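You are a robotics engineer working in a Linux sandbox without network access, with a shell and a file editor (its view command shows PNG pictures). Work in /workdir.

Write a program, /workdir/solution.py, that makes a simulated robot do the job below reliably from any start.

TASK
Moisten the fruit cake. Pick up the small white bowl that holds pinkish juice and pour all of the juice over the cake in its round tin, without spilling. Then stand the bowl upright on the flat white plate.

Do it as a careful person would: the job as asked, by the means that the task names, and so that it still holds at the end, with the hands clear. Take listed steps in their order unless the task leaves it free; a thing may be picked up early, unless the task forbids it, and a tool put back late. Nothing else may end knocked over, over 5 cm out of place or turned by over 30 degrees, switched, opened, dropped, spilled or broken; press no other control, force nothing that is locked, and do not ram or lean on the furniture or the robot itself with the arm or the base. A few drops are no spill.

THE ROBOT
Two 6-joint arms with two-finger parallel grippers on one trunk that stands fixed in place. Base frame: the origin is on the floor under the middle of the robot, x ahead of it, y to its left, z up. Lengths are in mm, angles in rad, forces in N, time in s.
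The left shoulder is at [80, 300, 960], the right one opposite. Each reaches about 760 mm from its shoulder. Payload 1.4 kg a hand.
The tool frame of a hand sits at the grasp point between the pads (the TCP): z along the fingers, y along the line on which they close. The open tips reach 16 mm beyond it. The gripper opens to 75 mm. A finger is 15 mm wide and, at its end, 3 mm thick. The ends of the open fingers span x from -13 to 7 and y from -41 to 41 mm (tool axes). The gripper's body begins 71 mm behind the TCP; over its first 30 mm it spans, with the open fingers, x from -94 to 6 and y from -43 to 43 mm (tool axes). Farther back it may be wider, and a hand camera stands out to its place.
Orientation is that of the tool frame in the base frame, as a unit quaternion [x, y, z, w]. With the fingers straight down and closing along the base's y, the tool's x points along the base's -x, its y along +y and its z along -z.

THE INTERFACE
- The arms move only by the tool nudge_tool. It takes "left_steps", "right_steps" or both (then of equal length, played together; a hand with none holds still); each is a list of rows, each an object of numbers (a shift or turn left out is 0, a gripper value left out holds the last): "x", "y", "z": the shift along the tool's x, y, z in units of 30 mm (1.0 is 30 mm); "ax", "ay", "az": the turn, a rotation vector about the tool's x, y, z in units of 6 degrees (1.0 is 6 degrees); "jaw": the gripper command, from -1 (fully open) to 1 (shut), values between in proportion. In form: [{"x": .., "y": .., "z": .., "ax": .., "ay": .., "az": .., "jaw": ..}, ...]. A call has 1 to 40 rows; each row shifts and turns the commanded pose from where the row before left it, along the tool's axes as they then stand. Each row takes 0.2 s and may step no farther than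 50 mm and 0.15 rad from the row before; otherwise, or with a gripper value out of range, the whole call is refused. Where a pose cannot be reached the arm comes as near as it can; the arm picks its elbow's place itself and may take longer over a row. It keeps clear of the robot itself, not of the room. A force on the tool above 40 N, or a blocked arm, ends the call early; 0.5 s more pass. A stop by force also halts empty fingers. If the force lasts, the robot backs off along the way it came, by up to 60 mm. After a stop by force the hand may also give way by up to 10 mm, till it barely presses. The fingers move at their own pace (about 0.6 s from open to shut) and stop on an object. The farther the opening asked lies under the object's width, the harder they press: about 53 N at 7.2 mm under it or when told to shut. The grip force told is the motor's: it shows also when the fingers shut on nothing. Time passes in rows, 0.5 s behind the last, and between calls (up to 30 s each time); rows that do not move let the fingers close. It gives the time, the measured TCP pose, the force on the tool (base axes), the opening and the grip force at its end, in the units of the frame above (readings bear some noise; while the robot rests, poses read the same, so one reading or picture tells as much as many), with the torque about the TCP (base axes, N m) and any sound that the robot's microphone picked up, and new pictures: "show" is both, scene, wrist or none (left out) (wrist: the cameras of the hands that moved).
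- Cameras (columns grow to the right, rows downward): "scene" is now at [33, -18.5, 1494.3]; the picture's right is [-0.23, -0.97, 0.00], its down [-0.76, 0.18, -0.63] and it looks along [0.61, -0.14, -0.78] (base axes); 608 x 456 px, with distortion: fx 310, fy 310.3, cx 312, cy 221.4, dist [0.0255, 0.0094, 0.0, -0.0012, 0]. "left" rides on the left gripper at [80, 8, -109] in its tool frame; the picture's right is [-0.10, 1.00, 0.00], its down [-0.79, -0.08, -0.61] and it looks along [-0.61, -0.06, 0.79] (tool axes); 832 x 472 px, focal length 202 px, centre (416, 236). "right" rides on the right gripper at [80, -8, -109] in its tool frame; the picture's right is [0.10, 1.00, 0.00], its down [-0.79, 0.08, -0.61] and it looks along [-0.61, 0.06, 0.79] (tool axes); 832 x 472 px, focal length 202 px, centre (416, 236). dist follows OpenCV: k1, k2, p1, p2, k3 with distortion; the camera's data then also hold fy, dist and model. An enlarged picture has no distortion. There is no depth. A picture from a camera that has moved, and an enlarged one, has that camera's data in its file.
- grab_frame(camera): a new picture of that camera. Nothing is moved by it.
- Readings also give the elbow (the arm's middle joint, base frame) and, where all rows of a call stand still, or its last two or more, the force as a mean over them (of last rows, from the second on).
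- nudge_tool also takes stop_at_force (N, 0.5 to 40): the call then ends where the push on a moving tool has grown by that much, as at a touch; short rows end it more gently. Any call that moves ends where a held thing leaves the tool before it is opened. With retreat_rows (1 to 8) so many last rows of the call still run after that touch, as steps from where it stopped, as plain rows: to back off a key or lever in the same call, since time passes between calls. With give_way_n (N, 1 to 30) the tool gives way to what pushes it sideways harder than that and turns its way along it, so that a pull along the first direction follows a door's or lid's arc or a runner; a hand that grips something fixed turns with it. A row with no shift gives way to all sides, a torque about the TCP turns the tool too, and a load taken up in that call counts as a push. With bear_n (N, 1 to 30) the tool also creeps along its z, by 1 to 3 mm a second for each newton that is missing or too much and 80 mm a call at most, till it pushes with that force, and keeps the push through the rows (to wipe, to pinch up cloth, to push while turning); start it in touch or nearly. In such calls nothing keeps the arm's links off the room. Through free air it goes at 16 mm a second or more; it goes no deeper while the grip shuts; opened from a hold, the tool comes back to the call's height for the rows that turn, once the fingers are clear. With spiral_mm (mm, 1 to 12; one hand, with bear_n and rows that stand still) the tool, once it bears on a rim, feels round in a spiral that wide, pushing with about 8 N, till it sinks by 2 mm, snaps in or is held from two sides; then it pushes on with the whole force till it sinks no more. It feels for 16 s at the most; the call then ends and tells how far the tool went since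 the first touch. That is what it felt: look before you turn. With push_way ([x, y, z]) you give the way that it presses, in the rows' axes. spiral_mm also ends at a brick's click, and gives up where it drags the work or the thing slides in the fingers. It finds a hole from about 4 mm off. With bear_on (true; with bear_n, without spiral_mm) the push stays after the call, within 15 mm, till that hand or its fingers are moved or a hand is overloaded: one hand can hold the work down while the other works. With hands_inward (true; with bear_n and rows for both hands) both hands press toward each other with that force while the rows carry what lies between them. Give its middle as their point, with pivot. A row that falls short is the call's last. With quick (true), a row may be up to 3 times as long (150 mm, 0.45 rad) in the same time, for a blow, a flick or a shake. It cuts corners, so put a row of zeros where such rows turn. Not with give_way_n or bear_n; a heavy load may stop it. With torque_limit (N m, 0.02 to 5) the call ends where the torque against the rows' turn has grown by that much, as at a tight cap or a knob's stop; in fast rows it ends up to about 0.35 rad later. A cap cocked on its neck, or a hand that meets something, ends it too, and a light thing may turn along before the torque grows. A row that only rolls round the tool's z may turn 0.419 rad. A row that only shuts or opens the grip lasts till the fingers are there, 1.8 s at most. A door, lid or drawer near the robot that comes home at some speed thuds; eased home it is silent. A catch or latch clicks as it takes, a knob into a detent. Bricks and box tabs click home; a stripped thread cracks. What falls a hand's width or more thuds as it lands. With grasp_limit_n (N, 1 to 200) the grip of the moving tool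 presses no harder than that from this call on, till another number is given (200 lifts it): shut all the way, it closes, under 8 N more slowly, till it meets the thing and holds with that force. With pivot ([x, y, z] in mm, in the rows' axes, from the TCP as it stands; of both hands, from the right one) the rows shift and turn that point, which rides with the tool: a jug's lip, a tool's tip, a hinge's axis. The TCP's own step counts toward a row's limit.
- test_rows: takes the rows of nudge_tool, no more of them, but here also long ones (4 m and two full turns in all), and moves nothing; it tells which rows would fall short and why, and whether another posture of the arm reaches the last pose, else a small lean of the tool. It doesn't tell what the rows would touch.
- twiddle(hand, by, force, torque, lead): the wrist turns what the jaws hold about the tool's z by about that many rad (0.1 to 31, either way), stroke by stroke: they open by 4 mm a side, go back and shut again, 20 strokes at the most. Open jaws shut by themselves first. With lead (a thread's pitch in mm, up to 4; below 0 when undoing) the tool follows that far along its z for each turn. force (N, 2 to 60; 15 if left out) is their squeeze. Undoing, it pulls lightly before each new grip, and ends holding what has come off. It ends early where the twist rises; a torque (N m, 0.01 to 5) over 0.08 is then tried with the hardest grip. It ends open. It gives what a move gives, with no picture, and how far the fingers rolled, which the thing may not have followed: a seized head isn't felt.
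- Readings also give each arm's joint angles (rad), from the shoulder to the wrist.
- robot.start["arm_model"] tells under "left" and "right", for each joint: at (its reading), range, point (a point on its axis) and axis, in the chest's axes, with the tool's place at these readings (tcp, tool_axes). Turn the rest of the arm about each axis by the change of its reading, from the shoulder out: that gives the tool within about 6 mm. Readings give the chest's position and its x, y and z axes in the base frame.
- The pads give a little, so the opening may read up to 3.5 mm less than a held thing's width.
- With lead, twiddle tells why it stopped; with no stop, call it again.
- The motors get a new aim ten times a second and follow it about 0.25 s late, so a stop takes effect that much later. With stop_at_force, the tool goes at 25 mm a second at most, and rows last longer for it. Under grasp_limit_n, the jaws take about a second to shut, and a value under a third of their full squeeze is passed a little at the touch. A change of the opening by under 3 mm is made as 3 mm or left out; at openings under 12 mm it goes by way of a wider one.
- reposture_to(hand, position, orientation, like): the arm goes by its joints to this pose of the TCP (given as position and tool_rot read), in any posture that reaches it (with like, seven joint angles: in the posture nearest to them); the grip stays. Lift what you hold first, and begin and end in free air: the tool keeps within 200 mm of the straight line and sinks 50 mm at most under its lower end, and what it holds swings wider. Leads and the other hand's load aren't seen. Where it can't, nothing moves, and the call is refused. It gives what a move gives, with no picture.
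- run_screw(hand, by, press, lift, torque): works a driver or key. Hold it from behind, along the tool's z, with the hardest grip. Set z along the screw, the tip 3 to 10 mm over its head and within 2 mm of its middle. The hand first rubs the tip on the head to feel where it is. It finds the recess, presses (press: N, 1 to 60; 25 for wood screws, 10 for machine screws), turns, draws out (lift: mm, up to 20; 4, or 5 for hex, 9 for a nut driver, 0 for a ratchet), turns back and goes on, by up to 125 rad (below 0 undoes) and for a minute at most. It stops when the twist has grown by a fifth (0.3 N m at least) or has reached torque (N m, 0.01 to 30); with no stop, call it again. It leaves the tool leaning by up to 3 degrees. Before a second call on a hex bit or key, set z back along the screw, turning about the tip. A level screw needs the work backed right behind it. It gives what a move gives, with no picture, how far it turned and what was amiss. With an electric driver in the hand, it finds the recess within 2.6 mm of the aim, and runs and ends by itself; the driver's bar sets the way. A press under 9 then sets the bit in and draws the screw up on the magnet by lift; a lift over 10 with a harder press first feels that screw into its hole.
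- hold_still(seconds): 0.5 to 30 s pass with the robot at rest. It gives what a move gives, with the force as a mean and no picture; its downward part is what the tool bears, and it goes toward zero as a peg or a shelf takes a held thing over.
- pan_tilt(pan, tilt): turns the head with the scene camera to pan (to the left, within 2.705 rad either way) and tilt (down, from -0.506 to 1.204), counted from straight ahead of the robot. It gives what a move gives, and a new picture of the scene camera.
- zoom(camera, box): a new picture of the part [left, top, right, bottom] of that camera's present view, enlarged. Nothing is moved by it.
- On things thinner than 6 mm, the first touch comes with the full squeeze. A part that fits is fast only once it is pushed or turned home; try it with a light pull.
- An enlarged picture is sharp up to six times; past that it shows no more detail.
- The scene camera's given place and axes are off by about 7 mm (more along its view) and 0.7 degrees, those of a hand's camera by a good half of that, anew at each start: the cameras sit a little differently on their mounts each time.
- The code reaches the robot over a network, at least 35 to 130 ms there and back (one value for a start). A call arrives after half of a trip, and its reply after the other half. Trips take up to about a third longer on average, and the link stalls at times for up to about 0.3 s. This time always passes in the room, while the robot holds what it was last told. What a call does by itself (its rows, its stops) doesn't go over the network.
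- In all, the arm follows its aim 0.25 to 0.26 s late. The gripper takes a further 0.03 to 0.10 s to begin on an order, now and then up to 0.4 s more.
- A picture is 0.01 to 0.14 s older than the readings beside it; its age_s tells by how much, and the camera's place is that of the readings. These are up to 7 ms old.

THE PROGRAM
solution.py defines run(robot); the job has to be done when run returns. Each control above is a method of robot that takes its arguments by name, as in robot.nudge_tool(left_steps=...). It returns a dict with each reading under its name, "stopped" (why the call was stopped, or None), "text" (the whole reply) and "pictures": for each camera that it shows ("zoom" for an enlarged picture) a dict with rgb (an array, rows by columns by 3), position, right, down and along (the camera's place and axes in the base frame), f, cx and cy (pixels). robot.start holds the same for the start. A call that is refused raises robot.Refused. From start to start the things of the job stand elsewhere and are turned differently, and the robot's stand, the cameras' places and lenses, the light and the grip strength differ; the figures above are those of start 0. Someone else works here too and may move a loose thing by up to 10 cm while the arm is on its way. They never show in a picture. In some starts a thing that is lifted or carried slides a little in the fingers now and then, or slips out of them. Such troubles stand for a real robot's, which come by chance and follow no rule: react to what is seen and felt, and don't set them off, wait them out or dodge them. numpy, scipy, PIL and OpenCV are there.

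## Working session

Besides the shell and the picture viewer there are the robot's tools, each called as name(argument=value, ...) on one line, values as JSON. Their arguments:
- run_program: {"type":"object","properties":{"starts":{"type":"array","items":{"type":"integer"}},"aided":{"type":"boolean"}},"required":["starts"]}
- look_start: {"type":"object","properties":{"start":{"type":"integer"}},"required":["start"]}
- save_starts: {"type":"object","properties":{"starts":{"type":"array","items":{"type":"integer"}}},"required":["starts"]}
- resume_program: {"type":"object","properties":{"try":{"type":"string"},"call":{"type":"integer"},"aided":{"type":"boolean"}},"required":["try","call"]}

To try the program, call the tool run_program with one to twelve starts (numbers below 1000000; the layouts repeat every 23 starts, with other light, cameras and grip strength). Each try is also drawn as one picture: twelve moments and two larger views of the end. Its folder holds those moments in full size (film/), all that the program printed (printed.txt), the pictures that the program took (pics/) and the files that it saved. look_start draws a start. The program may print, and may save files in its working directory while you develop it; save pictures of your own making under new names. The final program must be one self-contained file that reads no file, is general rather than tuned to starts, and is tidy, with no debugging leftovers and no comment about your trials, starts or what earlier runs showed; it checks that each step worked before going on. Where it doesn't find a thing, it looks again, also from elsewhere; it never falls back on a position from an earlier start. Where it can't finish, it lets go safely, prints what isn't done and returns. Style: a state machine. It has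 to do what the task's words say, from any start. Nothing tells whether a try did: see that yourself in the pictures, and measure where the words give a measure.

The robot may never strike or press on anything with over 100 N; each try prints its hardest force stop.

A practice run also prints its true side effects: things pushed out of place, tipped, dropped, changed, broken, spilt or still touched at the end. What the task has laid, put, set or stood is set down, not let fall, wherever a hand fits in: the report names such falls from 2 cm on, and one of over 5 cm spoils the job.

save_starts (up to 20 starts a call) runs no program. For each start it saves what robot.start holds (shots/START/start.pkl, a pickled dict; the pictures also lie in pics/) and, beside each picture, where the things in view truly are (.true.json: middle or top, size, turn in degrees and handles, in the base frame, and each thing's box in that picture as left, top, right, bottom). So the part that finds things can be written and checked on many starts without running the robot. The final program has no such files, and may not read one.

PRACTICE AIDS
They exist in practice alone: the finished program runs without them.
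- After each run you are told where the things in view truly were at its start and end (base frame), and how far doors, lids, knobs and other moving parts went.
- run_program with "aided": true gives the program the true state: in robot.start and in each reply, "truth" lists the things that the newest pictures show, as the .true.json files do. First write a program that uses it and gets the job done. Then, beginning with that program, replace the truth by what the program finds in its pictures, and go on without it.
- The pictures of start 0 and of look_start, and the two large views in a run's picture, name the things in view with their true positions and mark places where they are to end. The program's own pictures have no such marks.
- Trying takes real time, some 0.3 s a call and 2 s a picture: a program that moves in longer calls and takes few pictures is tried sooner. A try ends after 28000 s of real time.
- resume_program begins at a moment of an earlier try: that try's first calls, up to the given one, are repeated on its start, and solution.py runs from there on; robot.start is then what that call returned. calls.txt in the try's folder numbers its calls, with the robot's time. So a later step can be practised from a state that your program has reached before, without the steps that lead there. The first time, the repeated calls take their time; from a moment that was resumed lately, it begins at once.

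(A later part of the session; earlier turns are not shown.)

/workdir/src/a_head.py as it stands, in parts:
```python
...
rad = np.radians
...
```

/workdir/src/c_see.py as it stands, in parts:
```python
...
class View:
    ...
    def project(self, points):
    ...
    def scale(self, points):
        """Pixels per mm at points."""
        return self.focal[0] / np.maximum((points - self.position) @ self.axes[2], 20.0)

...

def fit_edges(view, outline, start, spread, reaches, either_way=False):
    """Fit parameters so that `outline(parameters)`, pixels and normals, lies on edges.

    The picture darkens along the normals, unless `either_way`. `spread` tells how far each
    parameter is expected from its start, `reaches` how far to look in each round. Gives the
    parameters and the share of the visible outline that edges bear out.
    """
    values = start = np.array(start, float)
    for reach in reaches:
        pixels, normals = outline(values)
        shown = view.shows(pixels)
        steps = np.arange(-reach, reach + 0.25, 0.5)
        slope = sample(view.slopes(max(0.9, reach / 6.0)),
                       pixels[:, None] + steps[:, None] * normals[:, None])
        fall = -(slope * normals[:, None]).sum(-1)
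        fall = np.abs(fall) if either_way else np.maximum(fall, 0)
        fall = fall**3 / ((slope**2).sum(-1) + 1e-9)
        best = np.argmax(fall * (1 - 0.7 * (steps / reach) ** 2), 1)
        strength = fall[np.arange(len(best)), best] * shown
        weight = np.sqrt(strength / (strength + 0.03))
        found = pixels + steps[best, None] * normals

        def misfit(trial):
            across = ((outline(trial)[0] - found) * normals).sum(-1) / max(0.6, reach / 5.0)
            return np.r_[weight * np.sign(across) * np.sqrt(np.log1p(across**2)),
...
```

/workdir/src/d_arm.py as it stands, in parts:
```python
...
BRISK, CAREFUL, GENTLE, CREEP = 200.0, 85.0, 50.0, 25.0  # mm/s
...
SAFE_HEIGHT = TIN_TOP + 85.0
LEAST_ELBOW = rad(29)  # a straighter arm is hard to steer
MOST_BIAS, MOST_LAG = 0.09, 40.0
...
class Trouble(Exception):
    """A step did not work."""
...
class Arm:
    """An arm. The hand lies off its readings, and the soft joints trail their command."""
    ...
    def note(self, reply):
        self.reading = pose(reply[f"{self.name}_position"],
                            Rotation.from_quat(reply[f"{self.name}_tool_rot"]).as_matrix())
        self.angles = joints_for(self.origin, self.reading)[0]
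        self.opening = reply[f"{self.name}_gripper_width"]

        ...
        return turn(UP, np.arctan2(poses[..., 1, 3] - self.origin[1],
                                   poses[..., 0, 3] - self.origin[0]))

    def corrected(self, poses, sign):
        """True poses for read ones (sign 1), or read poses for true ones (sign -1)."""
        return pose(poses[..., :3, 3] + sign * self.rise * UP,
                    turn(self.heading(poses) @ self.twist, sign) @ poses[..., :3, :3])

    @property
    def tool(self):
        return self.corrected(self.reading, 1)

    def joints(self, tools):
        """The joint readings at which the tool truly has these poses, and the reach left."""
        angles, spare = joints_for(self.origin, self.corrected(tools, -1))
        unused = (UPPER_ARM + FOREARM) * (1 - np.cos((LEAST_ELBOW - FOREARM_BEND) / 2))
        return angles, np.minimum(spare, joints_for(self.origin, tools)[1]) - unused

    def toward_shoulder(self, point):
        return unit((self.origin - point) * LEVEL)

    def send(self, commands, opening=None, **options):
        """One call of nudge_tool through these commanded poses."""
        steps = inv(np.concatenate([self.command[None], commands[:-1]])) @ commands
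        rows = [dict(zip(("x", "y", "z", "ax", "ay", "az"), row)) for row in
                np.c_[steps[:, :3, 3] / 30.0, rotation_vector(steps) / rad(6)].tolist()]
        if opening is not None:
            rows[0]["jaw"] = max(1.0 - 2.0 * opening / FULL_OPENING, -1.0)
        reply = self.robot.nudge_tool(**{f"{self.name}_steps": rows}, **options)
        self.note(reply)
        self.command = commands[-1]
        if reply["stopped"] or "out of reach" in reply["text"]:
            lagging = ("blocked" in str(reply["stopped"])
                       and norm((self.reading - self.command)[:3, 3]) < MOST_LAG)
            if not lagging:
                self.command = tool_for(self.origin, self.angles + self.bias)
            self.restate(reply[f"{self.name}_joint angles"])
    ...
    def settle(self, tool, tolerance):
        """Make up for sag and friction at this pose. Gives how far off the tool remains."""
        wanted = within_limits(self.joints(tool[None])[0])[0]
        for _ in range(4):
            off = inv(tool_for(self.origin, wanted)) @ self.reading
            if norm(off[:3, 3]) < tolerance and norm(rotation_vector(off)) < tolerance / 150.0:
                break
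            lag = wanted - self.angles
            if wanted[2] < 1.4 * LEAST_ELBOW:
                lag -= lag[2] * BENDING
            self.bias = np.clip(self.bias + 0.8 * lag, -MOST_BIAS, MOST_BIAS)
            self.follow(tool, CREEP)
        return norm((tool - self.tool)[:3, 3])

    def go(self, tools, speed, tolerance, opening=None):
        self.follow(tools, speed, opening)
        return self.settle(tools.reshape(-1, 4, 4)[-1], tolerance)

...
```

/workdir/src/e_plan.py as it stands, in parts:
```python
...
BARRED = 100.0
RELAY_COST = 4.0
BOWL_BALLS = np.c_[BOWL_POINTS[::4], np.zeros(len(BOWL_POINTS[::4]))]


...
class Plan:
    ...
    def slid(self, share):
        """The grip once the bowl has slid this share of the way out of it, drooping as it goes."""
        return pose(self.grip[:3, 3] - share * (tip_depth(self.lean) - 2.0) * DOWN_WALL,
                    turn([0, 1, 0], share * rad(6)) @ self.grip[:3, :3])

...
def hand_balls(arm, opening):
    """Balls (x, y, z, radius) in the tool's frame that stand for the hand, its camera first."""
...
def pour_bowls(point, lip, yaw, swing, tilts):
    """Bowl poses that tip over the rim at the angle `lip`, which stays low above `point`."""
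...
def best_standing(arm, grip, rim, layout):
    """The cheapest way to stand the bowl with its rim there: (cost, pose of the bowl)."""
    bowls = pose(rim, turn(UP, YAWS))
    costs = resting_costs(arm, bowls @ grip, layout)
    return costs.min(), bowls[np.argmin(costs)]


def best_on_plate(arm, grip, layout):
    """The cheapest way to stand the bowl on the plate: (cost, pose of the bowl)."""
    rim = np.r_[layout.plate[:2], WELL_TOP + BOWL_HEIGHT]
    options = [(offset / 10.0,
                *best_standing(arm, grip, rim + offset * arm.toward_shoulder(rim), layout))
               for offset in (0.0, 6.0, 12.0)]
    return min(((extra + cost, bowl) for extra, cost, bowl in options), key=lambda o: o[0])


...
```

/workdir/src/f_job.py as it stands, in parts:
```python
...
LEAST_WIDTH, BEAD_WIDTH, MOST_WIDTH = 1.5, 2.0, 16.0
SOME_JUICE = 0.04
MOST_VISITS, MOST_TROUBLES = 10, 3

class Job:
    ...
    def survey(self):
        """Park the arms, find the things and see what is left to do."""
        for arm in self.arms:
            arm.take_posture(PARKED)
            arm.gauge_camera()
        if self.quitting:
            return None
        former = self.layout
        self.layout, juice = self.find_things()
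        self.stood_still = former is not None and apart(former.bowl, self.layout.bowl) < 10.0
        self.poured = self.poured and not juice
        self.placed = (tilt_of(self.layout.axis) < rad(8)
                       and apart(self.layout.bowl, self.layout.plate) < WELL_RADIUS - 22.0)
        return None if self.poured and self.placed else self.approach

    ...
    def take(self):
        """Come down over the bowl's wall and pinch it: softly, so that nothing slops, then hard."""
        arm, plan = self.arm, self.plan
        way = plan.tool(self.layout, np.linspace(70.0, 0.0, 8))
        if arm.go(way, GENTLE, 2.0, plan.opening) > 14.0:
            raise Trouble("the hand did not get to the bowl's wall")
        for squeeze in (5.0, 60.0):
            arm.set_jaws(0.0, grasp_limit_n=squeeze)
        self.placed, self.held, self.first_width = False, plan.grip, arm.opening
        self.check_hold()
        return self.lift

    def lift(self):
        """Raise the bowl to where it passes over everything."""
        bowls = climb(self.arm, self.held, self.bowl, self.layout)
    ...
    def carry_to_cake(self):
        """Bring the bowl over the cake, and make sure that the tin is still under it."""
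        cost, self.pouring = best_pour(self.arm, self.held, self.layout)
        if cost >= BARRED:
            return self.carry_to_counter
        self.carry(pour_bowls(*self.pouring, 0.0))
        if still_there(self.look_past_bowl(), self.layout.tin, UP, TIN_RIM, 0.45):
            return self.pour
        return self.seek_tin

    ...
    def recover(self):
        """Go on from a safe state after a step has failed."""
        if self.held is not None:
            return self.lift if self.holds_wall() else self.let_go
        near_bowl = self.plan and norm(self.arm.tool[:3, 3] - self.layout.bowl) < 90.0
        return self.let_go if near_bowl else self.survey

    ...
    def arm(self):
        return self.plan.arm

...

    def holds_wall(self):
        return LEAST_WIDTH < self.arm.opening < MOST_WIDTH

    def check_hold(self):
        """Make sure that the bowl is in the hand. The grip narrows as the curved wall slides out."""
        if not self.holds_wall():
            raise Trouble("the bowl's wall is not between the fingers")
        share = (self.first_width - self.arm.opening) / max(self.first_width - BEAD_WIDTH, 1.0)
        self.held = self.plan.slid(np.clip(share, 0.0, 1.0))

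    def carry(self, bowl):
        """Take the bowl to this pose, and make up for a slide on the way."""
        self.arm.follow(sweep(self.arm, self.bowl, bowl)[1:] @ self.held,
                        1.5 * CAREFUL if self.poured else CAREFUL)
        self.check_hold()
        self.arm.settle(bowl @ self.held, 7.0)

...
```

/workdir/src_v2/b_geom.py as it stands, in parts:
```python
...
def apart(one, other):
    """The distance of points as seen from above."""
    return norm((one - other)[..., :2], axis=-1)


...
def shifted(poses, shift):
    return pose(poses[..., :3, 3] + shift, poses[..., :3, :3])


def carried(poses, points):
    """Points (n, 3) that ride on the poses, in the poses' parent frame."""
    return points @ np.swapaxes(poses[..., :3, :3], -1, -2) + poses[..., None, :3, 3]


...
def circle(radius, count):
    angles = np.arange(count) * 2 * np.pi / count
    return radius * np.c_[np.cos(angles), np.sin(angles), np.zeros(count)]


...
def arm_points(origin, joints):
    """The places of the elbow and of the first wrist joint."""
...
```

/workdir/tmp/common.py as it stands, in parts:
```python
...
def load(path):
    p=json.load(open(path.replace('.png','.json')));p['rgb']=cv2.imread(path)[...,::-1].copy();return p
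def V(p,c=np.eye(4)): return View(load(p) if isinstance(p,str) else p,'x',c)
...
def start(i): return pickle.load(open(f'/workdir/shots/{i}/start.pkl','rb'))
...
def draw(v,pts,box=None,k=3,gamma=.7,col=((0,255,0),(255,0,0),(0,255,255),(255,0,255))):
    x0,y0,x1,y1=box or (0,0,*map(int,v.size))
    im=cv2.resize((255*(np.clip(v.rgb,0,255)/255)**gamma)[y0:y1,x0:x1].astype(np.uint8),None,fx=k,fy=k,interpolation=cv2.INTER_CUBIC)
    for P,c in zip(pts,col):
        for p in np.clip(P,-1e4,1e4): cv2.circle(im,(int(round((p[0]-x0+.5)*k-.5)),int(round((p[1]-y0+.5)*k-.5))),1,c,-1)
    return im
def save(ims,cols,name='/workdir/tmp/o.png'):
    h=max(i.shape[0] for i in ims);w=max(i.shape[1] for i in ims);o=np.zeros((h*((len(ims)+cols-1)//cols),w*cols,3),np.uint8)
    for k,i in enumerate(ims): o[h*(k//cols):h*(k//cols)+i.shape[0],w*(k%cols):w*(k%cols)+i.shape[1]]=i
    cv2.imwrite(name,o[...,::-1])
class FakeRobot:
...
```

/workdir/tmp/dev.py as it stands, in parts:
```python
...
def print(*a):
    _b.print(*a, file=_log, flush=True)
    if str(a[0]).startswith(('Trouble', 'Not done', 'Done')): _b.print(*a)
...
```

```bash
cd /workdir; cp -r src src_v3; python3 - <<'E'
import re
def sub(f,a,b,n=1):
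    s=open(f).read(); assert s.count(a)>=1,(f,a); assert n==0 or s.count(a)==n,(f,a,s.count(a)); open(f,'w').write(s.replace(a,b))
J='src/f_job.py';P='src/e_plan.py';A='src/d_arm.py';C='src/c_see.py'
sub(A,'LEAST_ELBOW = rad(29)','LEAST_ELBOW = rad(23)')
sub(A,'if wanted[2] < 1.4 * LEAST_ELBOW:','if wanted[2] < STRETCHED_ELBOW:')
sub(A,'LEAST_ELBOW = rad(23)  # a straighter arm is hard to steer','LEAST_ELBOW, STRETCHED_ELBOW = rad(23), rad(41)  # a straighter arm is hard to steer')
sub(P,'''    options = [(offset / 10.0,
                *best_standing(arm, grip, rim + offset * arm.toward_shoulder(rim), layout))
               for offset in (0.0, 6.0, 12.0)]
''','''    inward = arm.toward_shoulder(rim)
    options = [(offset / 10.0,
                *best_standing(arm, grip, rim + (LANDING_SLIDE + offset) * inward, layout))
               for offset in (0.0, 5.0, 10.0)]
''')
sub(P,'RELAY_COST = 4.0\n','RELAY_COST = 4.0\nLANDING_SLIDE = 8.0  # the soft arm pushes the bowl outward as it sets it down\n')
sub(J,'plan.tool(self.layout, np.linspace(70.0, 0.0, 8))\n        if arm.go(way, GENTLE, 2.0, plan.opening) > 14.0:','plan.tool(self.layout, np.linspace(70.0, 0.0, 8))\n        if arm.go(way, GENTLE, 2.0 + 6.0 * plan.skew, plan.opening) > 14.0:')
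sub(J,'''        if self.quitting:
            return self.carry_to_counter
        if self.poured:
            return self.carry_to_plate
        return self.carry_to_cake if self.plan.pours else self.carry_to_counter
''','''        if self.quitting or self.slipping or not (self.poured or self.plan.pours):
            return self.carry_to_counter
        return self.carry_to_plate if self.poured else self.carry_to_cake
''')
sub(J,'''        self.carry(pour_bowls(*self.pouring, 0.0))
        if still_there''','''        self.carry(pour_bowls(*self.pouring, 0.0))
        if self.slipping:
            return self.carry_to_counter
        if still_there''')
sub(J,'''        self.check_hold()
        return self.inspect if self.poured else self.carry_to_cake
''','''        self.check_hold()
        if self.slipping:
            return self.carry_to_counter
        return self.inspect if self.poured else self.carry_to_cake
''')
sub(J,'''        if cost >= BARRED:
            return self.carry_to_counter
        above =''','''        if cost >= BARRED or self.slipping:
            return self.carry_to_counter
        above =''')
sub(J,'''    def holds_wall(self):
        return LEAST_WIDTH < self.arm.opening < MOST_WIDTH

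    def check_hold(self):
        """Make sure that the bowl is in the hand. The grip narrows as the curved wall slides out."""
        if not self.holds_wall():
            raise Trouble("the bowl's wall is not between the fingers")
        share = (self.first_width - self.arm.opening) / max(self.first_width - BEAD_WIDTH, 1.0)
        self.held = self.plan.slid(np.clip(share, 0.0, 1.0))
''','''    @property
    def holds_wall(self):
        return LEAST_WIDTH < self.arm.opening < MOST_WIDTH

    @property
    def slide(self):
        """How far the bowl has slid out, from 0 to 1: the grip narrows toward the rim."""
        share = (self.first_width - self.arm.opening) / max(self.first_width - BEAD_WIDTH, 1.0)
        return np.clip(share, 0.0, 1.0)

    @property
    def slipping(self):
        """Whether the bowl had better be stood down and taken anew."""
        return self.slide > MOST_SLIDE and self.visits[self.take] < MOST_GRIPS

    def check_hold(self):
        """Make sure that the bowl is in the hand, and allow for its slide."""
        if not self.holds_wall:
            raise Trouble("the bowl's wall is not between the fingers")
        self.held = self.plan.slid(self.slide)
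''')
sub(J,'self.holds_wall() else','self.holds_wall else')
sub(J,'MOST_VISITS, MOST_TROUBLES = 10, 3','MOST_SLIDE, MOST_GRIPS = 0.3, 5\nMOST_VISITS, MOST_TROUBLES = 14, 3')
sub(C,'def fit_edges(view, outline, start, spread, reaches, either_way=False):','def fit_edges(view, outline, start, spread, reaches):')
sub(C,'''    The picture darkens along the normals, unless `either_way`. `spread` tells how far each
    parameter is expected from its start, `reaches` how far to look in each round. Gives the
    parameters and the share of the visible outline that edges bear out.''','''    The picture darkens along the normals. `spread` tells how far each parameter is expected
    from its start, `reaches` how far to look in each round. Gives the parameters and the share
    of the visible outline that edges bear out.''')
sub(C,'''        fall = -(slope * normals[:, None]).sum(-1)
        fall = np.abs(fall) if either_way else np.maximum(fall, 0)
''','''        fall = np.maximum(-(slope * normals[:, None]).sum(-1), 0)
''')
E
./build.sh dev
```

```text
1436 solution.py
```

run_program(starts=[60,129,152,175,207,201], aided=true)

```text
start 60: the program ran to its end; ended at 217 s after 93 calls; force stops 0; side effects: spilled 3 ml or g; something was spilt; picture: runs/022_start60/film.png
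truly, at the start (base frame, mm): small bowl middle [747.0, 37.0, 925.0], turned -21.0 degrees; cake tin middle [587.0, -247.0, 937.0], turned -102.0 degrees; plate top [508.0, 228.0, 906.0], turned -176.0 degrees; side plate middle [508.0, 228.0, 910.0], turned -176.0 degrees; teaspoon middle [530.0, 449.0, 906.0], turned -90.0 degrees; fruit cake middle [588.0, -247.0, 930.0]; top drawer middle [632.0, 450.0, 779.0], slid to 0.0 (shut 0.0, open 475.0); right middle cupboard door middle [434.0, -299.0, 511.0], turned to 0.0 degrees (shut 0.0, open 108.0); second drawer middle [632.0, 450.0, 635.0], slid to 0.0 (shut 0.0, open 475.0)
truly, at the end (base frame, mm): small bowl middle [506.0, 227.0, 931.0], turned 34.0 degrees; cake tin middle [587.0, -247.0, 937.0], turned -102.0 degrees; plate top [509.0, 226.0, 906.0], turned -175.0 degrees; teaspoon middle [530.0, 449.0, 906.0], turned -90.0 degrees
truly, parts that move: top drawer slides from 0 (shut) to 475 (open) mm: 0 at the start, 0 to 0 on the way, 0 at the end; right middle cupboard door turns from 0 (shut) to 108 (open) degrees: 0 at the start, 0 to 0 on the way, 0 at the end; second drawer slides from 0 (shut) to 475 (open) mm: 0 at the start, 0 to 0 on the way, 0 at the end; left middle cupboard door turns from 0 (shut) to 108 (open) degrees: 0 at the start, 0 to 0 on the way, 0 at the end
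Done: the juice is on the cake and the bowl stands on the plate.

start 129: the program ran to its end; ended at 268 s after 114 calls; force stops 0; side effects: spilled 3 ml or g; something was spilt; picture: runs/022_start129/film.png
truly, at the start (base frame, mm): small bowl middle [747.0, 37.0, 925.0], turned -21.0 degrees; cake tin middle [587.0, -247.0, 937.0], turned -102.0 degrees; plate top [508.0, 228.0, 906.0], turned -176.0 degrees; side plate middle [508.0, 228.0, 910.0], turned -176.0 degrees; teaspoon middle [530.0, 449.0, 906.0], turned -90.0 degrees; fruit cake middle [588.0, -247.0, 930.0]; top drawer middle [632.0, 450.0, 779.0], slid to 0.0 (shut 0.0, open 475.0); right middle cupboard door middle [434.0, -299.0, 511.0], turned to 0.0 degrees (shut 0.0, open 108.0); second drawer middle [632.0, 450.0, 635.0], slid to 0.0 (shut 0.0, open 475.0)
truly, at the end (base frame, mm): small bowl middle [507.0, 231.0, 931.0], turned 61.0 degrees; cake tin middle [587.0, -247.0, 937.0], turned -102.0 degrees; plate top [503.0, 233.0, 906.0], turned -177.0 degrees; teaspoon middle [530.0, 449.0, 906.0], turned -90.0 degrees
truly, parts that move: top drawer slides from 0 (shut) to 475 (open) mm: 0 at the start, 0 to 0 on the way, 0 at the end; right middle cupboard door turns from 0 (shut) to 108 (open) degrees: 0 at the start, 0 to 0 on the way, 0 at the end; second drawer slides from 0 (shut) to 475 (open) mm: 0 at the start, 0 to 0 on the way, 0 at the end; left middle cupboard door turns from 0 (shut) to 108 (open) degrees: 0 at the start, 0 to 0 on the way, 0 at the end
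Done: the juice is on the cake and the bowl stands on the plate.

start 152: the program ran to its end; ended at 211 s after 89 calls; force stops 0; side effects: none; picture: runs/022_start152/film.png
truly, at the start (base frame, mm): small bowl middle [747.0, 37.0, 925.0], turned -21.0 degrees; cake tin middle [587.0, -247.0, 937.0], turned -102.0 degrees; plate top [508.0, 228.0, 906.0], turned -176.0 degrees; side plate middle [508.0, 228.0, 910.0], turned -176.0 degrees; teaspoon middle [530.0, 449.0, 906.0], turned -90.0 degrees; fruit cake middle [588.0, -247.0, 930.0]; top drawer middle [632.0, 450.0, 779.0], slid to 0.0 (shut 0.0, open 475.0); right middle cupboard door middle [434.0, -299.0, 511.0], turned to 0.0 degrees (shut 0.0, open 108.0); second drawer middle [632.0, 450.0, 635.0], slid to 0.0 (shut 0.0, open 475.0)
truly, at the end (base frame, mm): small bowl middle [517.0, 230.0, 931.0], turned -25.0 degrees; cake tin middle [587.0, -247.0, 937.0], turned -102.0 degrees; plate top [508.0, 228.0, 906.0], turned -176.0 degrees; teaspoon middle [530.0, 449.0, 906.0], turned -90.0 degrees
truly, parts that move: top drawer slides from 0 (shut) to 475 (open) mm: 0 at the start, 0 to 0 on the way, 0 at the end; right middle cupboard door turns from 0 (shut) to 108 (open) degrees: 0 at the start, 0 to 0 on the way, 0 at the end; second drawer slides from 0 (shut) to 475 (open) mm: 0 at the start, 0 to 0 on the way, 0 at the end; left middle cupboard door turns from 0 (shut) to 108 (open) degrees: 0 at the start, 0 to 0 on the way, 0 at the end
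Done: the juice is on the cake and the bowl stands on the plate.

start 175: the program ran to its end; ended at 126 s after 47 calls; force stops 0; side effects: spilled 14 ml or g; something was spilt; picture: runs/022_start175/film.png
truly, at the start (base frame, mm): small bowl middle [747.0, 37.0, 925.0], turned -21.0 degrees; cake tin middle [587.0, -247.0, 937.0], turned -102.0 degrees; plate top [508.0, 228.0, 906.0], turned -176.0 degrees; side plate middle [508.0, 228.0, 910.0], turned -176.0 degrees; teaspoon middle [530.0, 449.0, 906.0], turned -90.0 degrees; fruit cake middle [588.0, -247.0, 930.0]; top drawer middle [632.0, 450.0, 779.0], slid to 0.0 (shut 0.0, open 475.0); right middle cupboard door middle [434.0, -299.0, 511.0], turned to 0.0 degrees (shut 0.0, open 108.0); second drawer middle [632.0, 450.0, 635.0], slid to 0.0 (shut 0.0, open 475.0)
truly, at the end (base frame, mm): small bowl middle [762.0, 69.0, 925.0], turned 52.0 degrees; cake tin middle [587.0, -247.0, 937.0], turned -102.0 degrees; plate top [509.0, 228.0, 906.0], turned -177.0 degrees; teaspoon middle [530.0, 449.0, 906.0], turned -90.0 degrees
truly, parts that move: top drawer slides from 0 (shut) to 475 (open) mm: 0 at the start, 0 to 0 on the way, 0 at the end; right middle cupboard door turns from 0 (shut) to 108 (open) degrees: 0 at the start, 0 to 0 on the way, 0 at the end; second drawer slides from 0 (shut) to 475 (open) mm: 0 at the start, 0 to 0 on the way, 0 at the end
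Trouble in take: the bowl's wall is not between the fingers
Trouble in approach: the bowl is not where it was seen
Trouble in approach: the bowl is not where it was seen
Trouble in approach: the bowl is not where it was seen
Not done: the juice has not been poured over the cake.
Not done: the bowl does not stand upright on the plate.

start 207: the program ran to its end; ended at 267 s after 118 calls; force stops 0; side effects: none; picture: runs/022_start207/film.png
truly, at the start (base frame, mm): small bowl middle [483.0, -22.0, 925.0], turned -94.0 degrees; cake tin middle [567.0, -279.0, 937.0], turned -58.0 degrees; plate top [427.0, 159.0, 906.0], turned 174.0 degrees; teaspoon middle [430.0, 399.0, 906.0], turned -90.0 degrees; side plate middle [427.0, 159.0, 910.0], turned 174.0 degrees; top drawer middle [532.0, 400.0, 779.0], slid to 0.0 (shut 0.0, open 475.0); fruit cake middle [568.0, -278.0, 930.0]; pastry brush middle [662.0, 105.0, 906.0], turned 4.0 degrees
truly, at the end (base frame, mm): small bowl middle [428.0, 164.0, 931.0], turned -97.0 degrees; cake tin middle [567.0, -279.0, 937.0], turned -58.0 degrees; plate top [427.0, 159.0, 906.0], turned 174.0 degrees; teaspoon middle [430.0, 399.0, 906.0], turned -90.0 degrees
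truly, parts that move: top drawer slides from 0 (shut) to 475 (open) mm: 0 at the start, 0 to 0 on the way, 0 at the end; second drawer slides from 0 (shut) to 475 (open) mm: 0 at the start, 0 to 0 on the way, 0 at the end
Done: the juice is on the cake and the bowl stands on the plate.

start 201: the program ran to its end; ended at 129 s after 52 calls; force stops 0; side effects: none; picture: runs/022_start201/film.png
truly, at the start (base frame, mm): small bowl middle [491.0, -1.0, 925.0], turned 3.0 degrees; cake tin middle [491.0, -262.0, 937.0], turned 12.0 degrees; plate top [405.0, 198.0, 906.0], turned 166.0 degrees; side plate middle [405.0, 198.0, 910.0], turned 166.0 degrees; teaspoon middle [430.0, 449.0, 906.0], turned -90.0 degrees; fruit cake middle [491.0, -261.0, 930.0]; top drawer middle [532.0, 450.0, 779.0], slid to 0.0 (shut 0.0, open 475.0); pastry brush middle [662.0, 155.0, 906.0], turned 4.0 degrees
truly, at the end (base frame, mm): small bowl middle [405.0, 204.0, 931.0], turned 15.0 degrees; cake tin middle [491.0, -262.0, 937.0], turned 12.0 degrees; plate top [405.0, 198.0, 906.0], turned 166.0 degrees; teaspoon middle [430.0, 449.0, 906.0], turned -90.0 degrees; fruit cake middle [491.0, -261.0, 930.0]
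truly, parts that move: top drawer slides from 0 (shut) to 475 (open) mm: 0 at the start, 0 to 0 on the way, 0 at the end; left middle cupboard door turns from 0 (shut) to 108 (open) degrees: 0 at the start, 0 to 0 on the way, 0 at the end; second drawer slides from 0 (shut) to 475 (open) mm: 0 at the start, 0 to 0 on the way, 0 at the end
Done: the juice is on the cake and the bowl stands on the plate.
```

```bash
cd /workdir; for r in 022_start60 022_start129 022_start152 022_start175; do echo "--- $r"; sed -n '/== aim/,/== carry_to/p' runs/$r/log.txt | head -26 | grep -v "seek_ring\|None\|== " | sed 's/  */ /g' | cut -c1-200; done
```

```text
--- 022_start60
 #11 l 11r t=31.4 at [ 681.4 54.5 1024.1] cmderr [-1.4 1.1 4. ] dq [-0.1 -0.6 0.1 0.4 0.4 0.3] bias [0. 0. 0. 0. 0. 0.] spare 9 w 52.9 F 3 
 #12 l 1r t=32.2 at [ 681.3 54.4 1023.8] cmderr [-1.5 1. 3.7] dq [-0. -0.6 0.3 0.3 0.3 0.3] bias [0. 0. 0. 0. 0. 0.] spare 9 w 52.9 F 2 
 twist [ 1.7 -7.4 0. ] 13.3 middle [766.8 43.3 947.5] 
 best_plan: left finger 1 lean 63 skew 40 yaw 180 pours False cost 18.15 (0.2s)
 #13 l 17r t=37.1 at [711.3 48.5 927.2] cmderr [ -1.6 3.4 -11.6] dq [ 0.3 1.5 -1.5 1.7 -0.3 0.3] bias [0. 0. 0. 0. 0. 0.] spare 1 w 61.0 F 7 
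 #14 l 4r t=38.5 at [717.1 43.8 960.5] cmderr [ 2.7 1.5 12.2] dq [ 0.3 -1.1 0.7 -1.1 -0.4 0. ] bias [-0.2 -0.6 0. -0.8 0.2 -0.3] spare 2 w 61.0 F 3 
 #15 l 7r t=40.5 at [716.3 44.7 951.2] cmderr [ 5.8 1.2 20.2] dq [ 0.2 -1.1 -0.4 -1.2 0.2 0.4] bias [-0.3 0.5 0. 0.5 0.4 -0.1] spare 2 w 61.0 F 5 
 #16 l 6r t=42.4 at [716.9 45. 949.4] cmderr [ 9.3 1.1 28.2] dq [ 0.2 -2.1 0.9 -2.9 0.6 0.8] bias [-0.2 1.2 0. 1.2 -0.1 -0.3] spare 2 w 61.0 F 8 
 TRUE MOVED side plate [508. 228. 910.] -> [509. 228. 913.]
 #17 l 4r t=43.8 at [712. 45.5 948.6] cmderr [ 8.3 1.3 35.6] dq [ 0.1 -4.6 4.3 -4.5 0.9 1.1] bias [-0.2 1.6 0. 2.2 -0.5 -0.7] spare 4 w 61.0 F 13 
 #18 l 6r t=49.8 at [713.4 43.6 946.4] cmderr [ 9.7 -0.6 33.4] dq [ 0. -2.6 0.9 -3. 0.7 1.1] bias [-0.2 1.6 0. 2.2 -0.5 -0.7] spare 2 w 4.1 F 7 
 TRUE bowl [737. 59. 932.] tilt 28 
 TRUE MOVED side plate [508. 228. 912.] -> [509. 226. 912.]
 #19 l 6r t=51.6 at [719.7 41.9 948.4] cmderr [16. -2.3 35.4] dq [ 0. 0.1 -3.8 -2.5 0.7 1.1] bias [-0.2 1.6 0. 2.2 -0.5 -0.7] spare 1 w 3.1 F 7 
 TRUE bowl [738. 58. 932.] tilt 29 
 #20 l 32r t=58.6 at [ 708.9 44.9 1020.8] cmderr [ 3.6 -0.7 12.7] dq [ 0. -1.4 2.1 -3.5 0. 0.2] bias [-0.2 -1.5 -0.8 -1.8 -0.5 -0.7] spare 13 w 3.1 F 13 
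 TRUE bowl [724. 59. 932.] tilt 26 | est [ 756.4 62.8 1014.5] tilt 32
 TRUE MOVED side plate [509. 226. 914.] -> [509. 226. 910.]
 #21 l 10r t=61.1 at [691.2 52. 962.1] cmderr [ -6.7 1. -12.3] dq [ 0. 0.5 -0.2 2.4 -0.3 -0.5] bias [-0.1 0.3 -0.8 1.9 -0.1 -0.3] spare 10 w 3.1 F 17 
 TRUE bowl [732. 55. 943.] tilt 25 | est [736.6 70.9 948.2] tilt 23
 #22 l 7r t=63.1 at [698.5 50.6 970.6] cmderr [ -8.1 0.6 -17.4] dq [-0.1 0.9 -0.6 3.2 -0.2 -1.1] bias [-0. 0. -0.8 -1.1 0.2 0.3] spare 10 w 3.1 F 1 
--- 022_start129
 #11 l 11r t=32.8 at [ 682.4 52.6 1028.4] cmderr [-0.5 0.5 8.3] dq [-0.1 -0.7 -0.2 0.2 0.3 0.5] bias [0. 0. 0. 0. 0. 0.] spare 8 w 53.0 F 2 
 #12 l 4r t=34.2 at [ 684.4 51.3 1014.2] cmderr [ 1. -0.3 0.6] dq [-0.1 0.4 -0.9 0.4 0.3 0.6] bias [ 0.1 0.6 0. -0.1 -0.3 -0.4] spare 7 w 53.0 F 7 
 #13 l 1r t=35.0 at [ 684.3 51.3 1013.8] cmderr [ 0.9 -0.3 0.2] dq [-0.1 0.3 -0.6 0.2 0.3 0.6] bias [ 0.1 0.6 0. -0.1 -0.3 -0.4] spare 7 w 53.0 F 1 
 twist [ 1.6 -7.3 0. ] 12.4 middle [769.1 41.5 947.5] 
 best_plan: left finger 1 lean 63 skew 34 yaw 190 pours False cost 16.82 (0.2s)
 #14 l 17r t=40.3 at [714.3 35.9 941.5] cmderr [ 2.8 -0.5 10.7] dq [ 0.1 -0.4 -0.6 -0.4 -0.2 0.4] bias [ 0.1 0.6 0. -0.1 -0.3 -0.4] spare 1 w 59.1 F 5 
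 #15 l 6r t=45.9 at [717.4 36.7 951.7] cmderr [ 5.9 0.3 20.9] dq [ 0.1 -2.5 2.7 -3.4 0.2 0.8] bias [ 0.1 0.6 0. -0.1 -0.3 -0.4] spare 3 w 3.2 F 8 
 TRUE bowl [739. 61. 932.] tilt 28 
 TRUE MOVED side plate [508. 228. 910.] -> [503. 233. 910.]
 #16 l 6r t=47.8 at [718.8 36. 951.7] cmderr [ 7.3 -0.4 20.9] dq [ 0.1 -1.8 1.6 -3.3 0.2 0.5] bias [ 0.1 0.6 0. -0.1 -0.3 -0.4] spare 2 w 2.5 F 3 
 TRUE bowl [740. 61. 932.] tilt 28 
 #17 l 30r t=54.4 at [699.3 44.8 980.5] cmderr [ -6.4 1.9 -31.2] dq [-0. 1.3 1.3 1.8 -0. 0.1] bias [ 0.1 -1.5 -0.8 -1.8 -0.3 -0.4] spare 13 w 2.5 F 13 
 TRUE bowl [729. 60. 939.] tilt 24 | est [743.1 68.3 968.5] tilt 23
 #18 l 8r t=56.6 at [ 677.2 63.3 1041.7] cmderr [ -2.5 -1.4 -34.2] dq [-0.3 2.3 0.1 2.1 0.3 -0.3] bias [ 0.1 -1.5 -0.8 -1.8 -0.3 -0.4] spare 15 w 2.5 F 4 
 TRUE bowl [ 717. 73. 1020.] tilt 26 | est [ 720.8 87. 1029.5] tilt 23
 #42 r 13r t=107.6 at [ 511.2 3.7 1025. ] cmderr [-1. -0.2 9.9] dq [ 0.1 -0.9 -0.4 0.4 -0.2 0.5] bias [0. 0. 0. 0. 0. 0.] spare 104 w 44.1 F 4 
 #43 r 4r t=109.0 at [ 511.4 3.6 1014.6] cmderr [-1.5 -0.4 7.4] dq [ 0.1 -0.9 0.2 -0.1 -0.3 0.3] bias [-0.1 0.7 0.3 -0.3 0.2 -0.4] spare 107 w 44.1 F 2 
 #44 r 1r t=109.8 at [ 511.4 3.6 1014.5] cmderr [-1.5 -0.4 7.3] dq [ 0.1 -0.9 0.2 -0.1 -0.3 0.3] bias [-0.1 0.7 0.3 -0.3 0.2 -0.4] spare 107 w 44.1 F 2 
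--- 022_start152
 #11 r 15r t=34.0 at [ 666.8 23.7 1030.7] cmderr [-1.9 -0.2 10.6] dq [ 0.2 -1. 0. 0.2 -0.5 -0.4] bias [0. 0. 0. 0. 0. 0.] spare 14 w 61.0 F 1 
 #12 r 4r t=35.4 at [ 669.9 24.9 1019.1] cmderr [-0.2 0.9 7.6] dq [ 0.3 -0.1 -1. 0.5 -0.7 -0.4] bias [-0.2 0.8 0. -0.2 0.4 0.3] spare 13 w 61.0 F 17 
 #13 r 1r t=36.2 at [ 669.9 25.3 1017.5] cmderr [-0.2 1.3 6. ] dq [ 0.3 -0. -0.9 0.4 -0.6 -0.4] bias [-0.2 0.8 0. -0.2 0.4 0.3] spare 13 w 61.0 F 9 
 twist [2.3 1.5 0. ] -11.9 middle [750.7 41. 947.5] 
 best_plan: right finger -1 lean 63 skew 34 yaw 175 pours True cost 15.18 (0.2s)
 #14 r 16r t=41.1 at [700.7 42.2 936.4] cmderr [ 0.3 -1.3 5.9] dq [-0.1 -1.4 1.9 -1.1 0.1 -0.2] bias [-0.2 0.8 0. -0.2 0.4 0.3] spare 2 w 58.0 F 2 
 #15 r 6r t=46.3 at [703.8 44.3 940.6] cmderr [ 3.4 0.8 10.1] dq [-0.1 -0.9 1.1 -2.2 0.2 -0.2] bias [-0.2 0.8 0. -0.2 0.4 0.3] spare 2 w 5.6 F 7 
 TRUE bowl [749. 16. 929.] tilt 13 
 #16 r 6r t=48.1 at [703.1 42.8 943.4] cmderr [ 2.7 -0.7 12.9] dq [-0.1 -0.5 -0.6 -0.4 0.1 -0.6] bias [-0.2 0.8 0. -0.2 0.4 0.3] spare 1 w 4.6 F 7 
 TRUE bowl [747. 16. 929.] tilt 12 
 #17 r 27r t=54.2 at [683.1 41.5 968.7] cmderr [ -2.7 -2.6 -35.9] dq [-0.1 2.3 -0.2 2.6 0.1 0.1] bias [-0.2 -1.5 -0.8 -1.8 0.4 0.3] spare 10 w 4.6 F 5 
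 TRUE bowl [727. 14. 950.] tilt 11 | est [728.4 21.9 955.3] tilt 21
 #18 r 9r t=56.6 at [ 650.3 29.9 1049.6] cmderr [ -0.4 1.8 -28.3] dq [ 0.2 2.4 -1. 2.5 -0.2 0.4] bias [-0.2 -1.5 -0.8 -1.8 0.4 0.3] spare 15 w 4.6 F 5 
 TRUE bowl [ 693. 6. 1032.] tilt 12 | est [ 695.7 10.3 1036.5] tilt 21
 #55 l 7r t=147.3 at [ 531.6 99.9 1021.8] cmderr [-1.6 0.3 6.3] dq [ 0.1 -0.8 -0. 0.3 -0.3 -0. ] bias [0. 0. 0. 0. 0. 0.] spare 92 w 44.0 F 2 
 #56 l 1r t=148.2 at [ 531.5 99.9 1021.7] cmderr [-1.7 0.3 6.2] dq [ 0.1 -0.8 0. 0.3 -0.3 -0. ] bias [0. 0. 0. 0. 0. 0.] spare 92 w 44.0 F 2 
 twist [ 1.1 -5.9 0. ] 14.3 middle [567.7 39.5 947.5] 
 best_plan: left finger -1 lean 46 skew 0 yaw 90 pours False cost 0.48 (0.1s)
--- 022_start175
 #11 l 12r t=32.2 at [ 683. 53.1 1022.6] cmderr [-1.7 0.6 2.5] dq [-0.1 0.2 -1.3 1.6 0.4 -0.1] bias [0. 0. 0. 0. 0. 0.] spare 7 w 52.9 F 4 
 #12 l 1r t=33.0 at [ 683. 53.1 1022.7] cmderr [-1.7 0.6 2.6] dq [-0.1 0.2 -1.4 1.6 0.4 -0.1] bias [0. 0. 0. 0. 0. 0.] spare 7 w 52.9 F 2 
 twist [ 1.9 -6.8 0. ] 12.0 middle [768.8 41.6 947.5] 
 best_plan: left finger 1 lean 63 skew 40 yaw 185 pours False cost 17.95 (0.2s)
 #13 l 15r t=37.6 at [718.3 40.7 949.1] cmderr [ 3.6 1.3 10.3] dq [ 0.3 0.6 -2.7 0.8 -0.5 0.6] bias [0. 0. 0. 0. 0. 0.] spare 1 w 61.0 F 8 
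 #14 l 4r t=39.0 at [718.3 41.4 953.3] cmderr [ 5.9 3.2 22.6] dq [ 0.4 -2.5 2.2 -2.6 -0.1 0.9] bias [-0.2 0.5 0. 0.5 0.4 -0.5] spare 3 w 61.0 F 11 
 #15 l 6r t=40.8 at [719.1 39. 948.5] cmderr [10.6 2. 29.3] dq [ 0.3 -1.3 -0.8 -2.1 0.6 1.1] bias [-0.4 1.3 0. 1.3 0.2 -0.8] spare 1 w 61.0 F 7 
 #16 l 4r t=42.3 at [715.1 38. 939.9] cmderr [10.3 0.7 28.1] dq [ 0.1 -0.8 -1.8 -1.4 0.5 1.6] bias [-0.3 1.6 0. 2.3 -0.5 -1. ] spare 1 w 61.0 F 4 
 TRUE MOVED side plate [508. 228. 911.] -> [509. 228. 915.]
 #17 l 6r t=47.7 at [711.8 39.1 929.8] cmderr [ 7. 1.8 18. ] dq [ 0.1 0. -2.4 0.1 0.8 1.4] bias [-0.3 1.6 0. 2.3 -0.5 -1. ] spare 1 w 0.0 F 7 
 TRUE bowl [732. 70. 932.] tilt 45 
 TRUE MOVED side plate [509. 228. 915.] -> [511. 225. 922.]
 #18 l 6r t=49.5 at [711.9 39.1 929.9] cmderr [ 7.1 1.8 18.1] dq [ 0.1 0.4 -3.2 0.5 0.7 1.5] bias [-0.3 1.6 0. 2.3 -0.5 -1. ] spare 1 w 0.0 F 6 
Trouble in take: the bowl's wall is not between the fingers
 #19 l 6r t=51.9 at [709.2 39.9 933.8] cmderr [ 4.4 2.6 22. ] dq [ 0. -1.6 -0.4 -0.1 1. 1.1] bias [-0.3 1.6 0. 2.3 -0.5 -1. ] spare 2 w 44.6 F 4 
 TRUE bowl [762. 69. 925.] tilt 0 
 TRUE MOVED side plate [511. 225. 922.] -> [510. 226. 918.]
 #20 l 11r t=54.6 at [681.5 51.2 970.4] cmderr [ 0.6 1.5 -6.5] dq [ 0. 0.7 -0.4 0.3 0.4 0.5] bias [-0.3 1.6 0. 2.3 -0.5 -1. ] spare 2 w 44.6 F 3 
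 TRUE MOVED side plate [510. 226. 918.] -> [509. 228. 910.]
```

```bash
cd /workdir; cat > tmp/t17.py <<'E'
exec(open('/workdir/tmp/common.py').read())
for run,ns,tw,rise,sh in (('022_start175',(13,14,15,16,17,19,20),[1.9,-6.8,0],12.0,[768.8-747,41.6-37,0]),('022_start60',(13,14,15,16,17,18),[1.7,-7.4,0],13.3,[766.8-747,43.3-37,0]),('020_start106',(14,15,16),[2,-7,0],13.9,[766.1-747,44.3-37,0])):
    raw={r['n']:r for r in pickle.load(open(f'runs/{run}/raw.pkl','rb'))}
    a=Arm(FakeRobot(0),'left',1.0); a.twist=rad(tw); a.rise=rise
    for n in ns:
        a.note(raw[n]); T=shifted(a.tool,-np.array(sh)); b=hand_balls(a,60)
        P=carried(T,b[:,:3]); el,wr=arm_points(a.origin,a.angles)
        print(run,n,'tcp',T[:3,3],'cam',P[0],'dist to plate c',apart(P[0],np.array([508,228,0])).round(),'elbow',el,'wrist',wr,'q',np.degrees(a.angles))
print(T[:3,:3].round(2).tolist())
E
python3 tmp/t17.py; ls runs/022_start175/film | head -20
```

```text
022_start175 13 tcp [696.5  36.1 949.1] cam [608.3 151.8 928.5] dist to plate c 126.0 elbow [ 314.3  206.  1041.6] wrist [ 546.2  120.3 1091.5] q [-20.3  72.   20.3  28.  -12.9  31. ]
022_start175 14 tcp [696.5  36.8 953.3] cam [607.2 151.4 931.5] dist to plate c 125.0 elbow [ 310.3  206.8 1053.1] wrist [ 543.6  119.9 1093.4] q [-20.4  69.4  25.2  25.1 -12.   30.8]
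022_start175 15 tcp [697.3  34.4 948.5] cam [607.5 148.6 927.3] dist to plate c 127.0 elbow [ 312.7  204.6 1044.5] wrist [ 544.9  117.  1089.5] q [-20.7  71.3  22.2  26.4 -11.6  30.6]
022_start175 16 tcp [693.3  33.4 939.9] cam [604.5 149.  922.1] dist to plate c 125.0 elbow [ 313.8  204.  1040.7] wrist [ 545.9  116.3 1086.2] q [-20.7  72.2  21.2  28.1 -12.3  30.9]
022_start175 17 tcp [690.   34.5 929.8] cam [600.1 149.8 915.7] dist to plate c 121.0 elbow [ 314.8  203.4 1037.1] wrist [ 546.9  115.3 1081.6] q [-20.8  73.   20.6  29.6 -12.1  30.7]
022_start175 19 tcp [687.4  35.3 933.8] cam [596.8 150.1 920.2] dist to plate c 118.0 elbow [ 312.6  203.9 1044.1] wrist [ 545.   115.5 1086.6] q [-20.8  71.4  22.6  29.4 -11.8  30.4]
022_start175 20 tcp [659.7  46.6 970.4] cam [568.2 161.4 966.5] dist to plate c 90.0 elbow [ 303.6  208.3 1069.4] wrist [ 530.9  122.6 1137.3] q [-20.6  65.5  22.6  40.  -12.3  30.1]
022_start60 13 tcp [691.5  42.2 927.2] cam [612.  164.8 912.4] dist to plate c 122.0 elbow [ 317.8  212.7 1038.2] wrist [ 553.4  133.  1079.8] q [-18.7  72.8  21.5  30.3 -18.5  33.9]
022_start60 14 tcp [697.3  37.5 960.5] cam [619.3 159.5 936.1] dist to plate c 131.0 elbow [ 312.9  213.4 1052.2] wrist [ 547.6  133.  1098.4] q [-18.9  69.6  23.7  26.7 -18.4  33.3]
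022_start60 15 tcp [696.5  38.4 951.2] cam [617.4 160.4 930.1] dist to plate c 129.0 elbow [ 314.4  212.1 1047.3] wrist [ 548.9  131.2 1093.2] q [-19.1  70.7  22.6  27.8 -17.7  33.9]
022_start60 16 tcp [697.1  38.7 949.4] cam [618.2 160.8 928.2] dist to plate c 129.0 elbow [ 313.9  212.5 1048.9] wrist [ 549.1  131.4 1091. ] q [-19.   70.3  23.9  26.8 -17.7  34. ]
022_start60 17 tcp [692.2  39.2 948.6] cam [613.3 161.5 929.1] dist to plate c 125.0 elbow [ 310.8  213.3 1057.4] wrist [ 546.8  131.7 1093.1] q [-19.1  68.3  27.3  26.3 -17.8  34. ]
022_start60 18 tcp [693.6  37.3 946.4] cam [615.1 159.9 926.8] dist to plate c 127.0 elbow [ 313.7  212.  1049.1] wrist [ 548.7  130.4 1091. ] q [-19.1  70.3  23.9  27.7 -18.   33.9]
020_start106 14 tcp [694.4  40.9 942. ] cam [616.1 163.6 922.6] dist to plate c 126.0 elbow [ 311.3  215.8 1058.1] wrist [ 549.1  136.1 1085.5] q [-18.5  68.2  29.4  24.3 -19.   33.6]
020_start106 15 tcp [694.   39.8 939.6] cam [615.  162.1 920.3] dist to plate c 126.0 elbow [ 311.2  215.1 1057.9] wrist [ 548.9  134.7 1083.5] q [-18.7  68.2  29.7  24.  -18.7  33.3]
020_start106 16 tcp [698.7  37.9 942.2] cam [619.2 159.5 920.7] dist to plate c 131.0 elbow [ 312.6  213.7 1053.5] wrist [ 549.7  132.8 1082.1] q [-18.9  69.3  28.   23.4 -18.   33.2]
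[[0.01, 0.68, 0.73], [0.57, 0.6, -0.56], [-0.82, 0.42, -0.39]]
00_0s.png
01_16s.png
02_27s.png
03_32s.png
04_48s.png
05_62s.png
06_73s.png
07_85s.png
08_104s.png
09_105s.png
10_121s.png
11_126s.png
```

View /workdir/runs/022_start175/film.png

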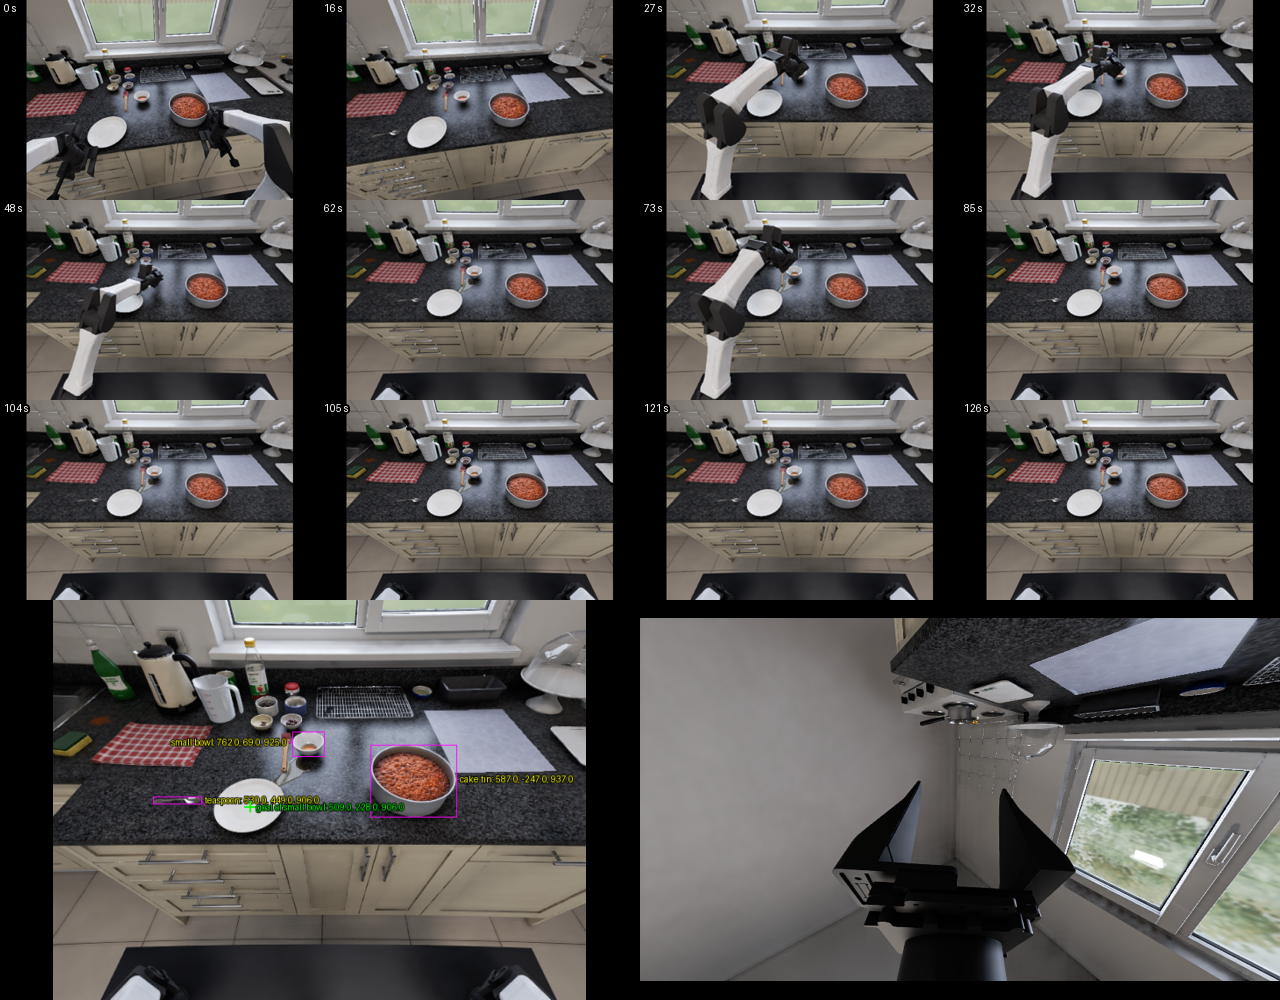

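```bash
cd /workdir; cat > tmp/t18.py <<'E'
exec(open('/workdir/tmp/common.py').read())
ims=[]
for i in (14,3,9,20,25,31):
    st=start(i); v=V(f'shots/{i}/pics/000_scene.png')
    for name,side in (('left',1.),('right',-1.)):
        a=Arm(FakeRobot(i),name,side); b=hand_balls(a,75)
        P=carried(a.tool,b[:,:3]); c=v.project(P[0])
        if not(40<c[0]<570 and 40<c[1]<420): continue
        box=[int(c[0])-40,int(c[1])-50,int(c[0])+40,int(c[1])+30]
        box=[max(x,0) for x in box]
        lens=carried(a.tool,np.array([[80,8*side,-109]])+np.arange(0,50,10)[:,None]*[.61,.06*side,-.79])
        im=draw(v,[v.project(lens)],box,k=6,gamma=.45)
        cv2.circle(im,tuple(int(x) for x in (c-box[:2]+.5)*6),int(16*v.scale(P[0])*6),(255,0,0),1)
        ims.append(im)
save(ims[:8],4)
E
python3 tmp/t18.py
```

```text
(no output)
```

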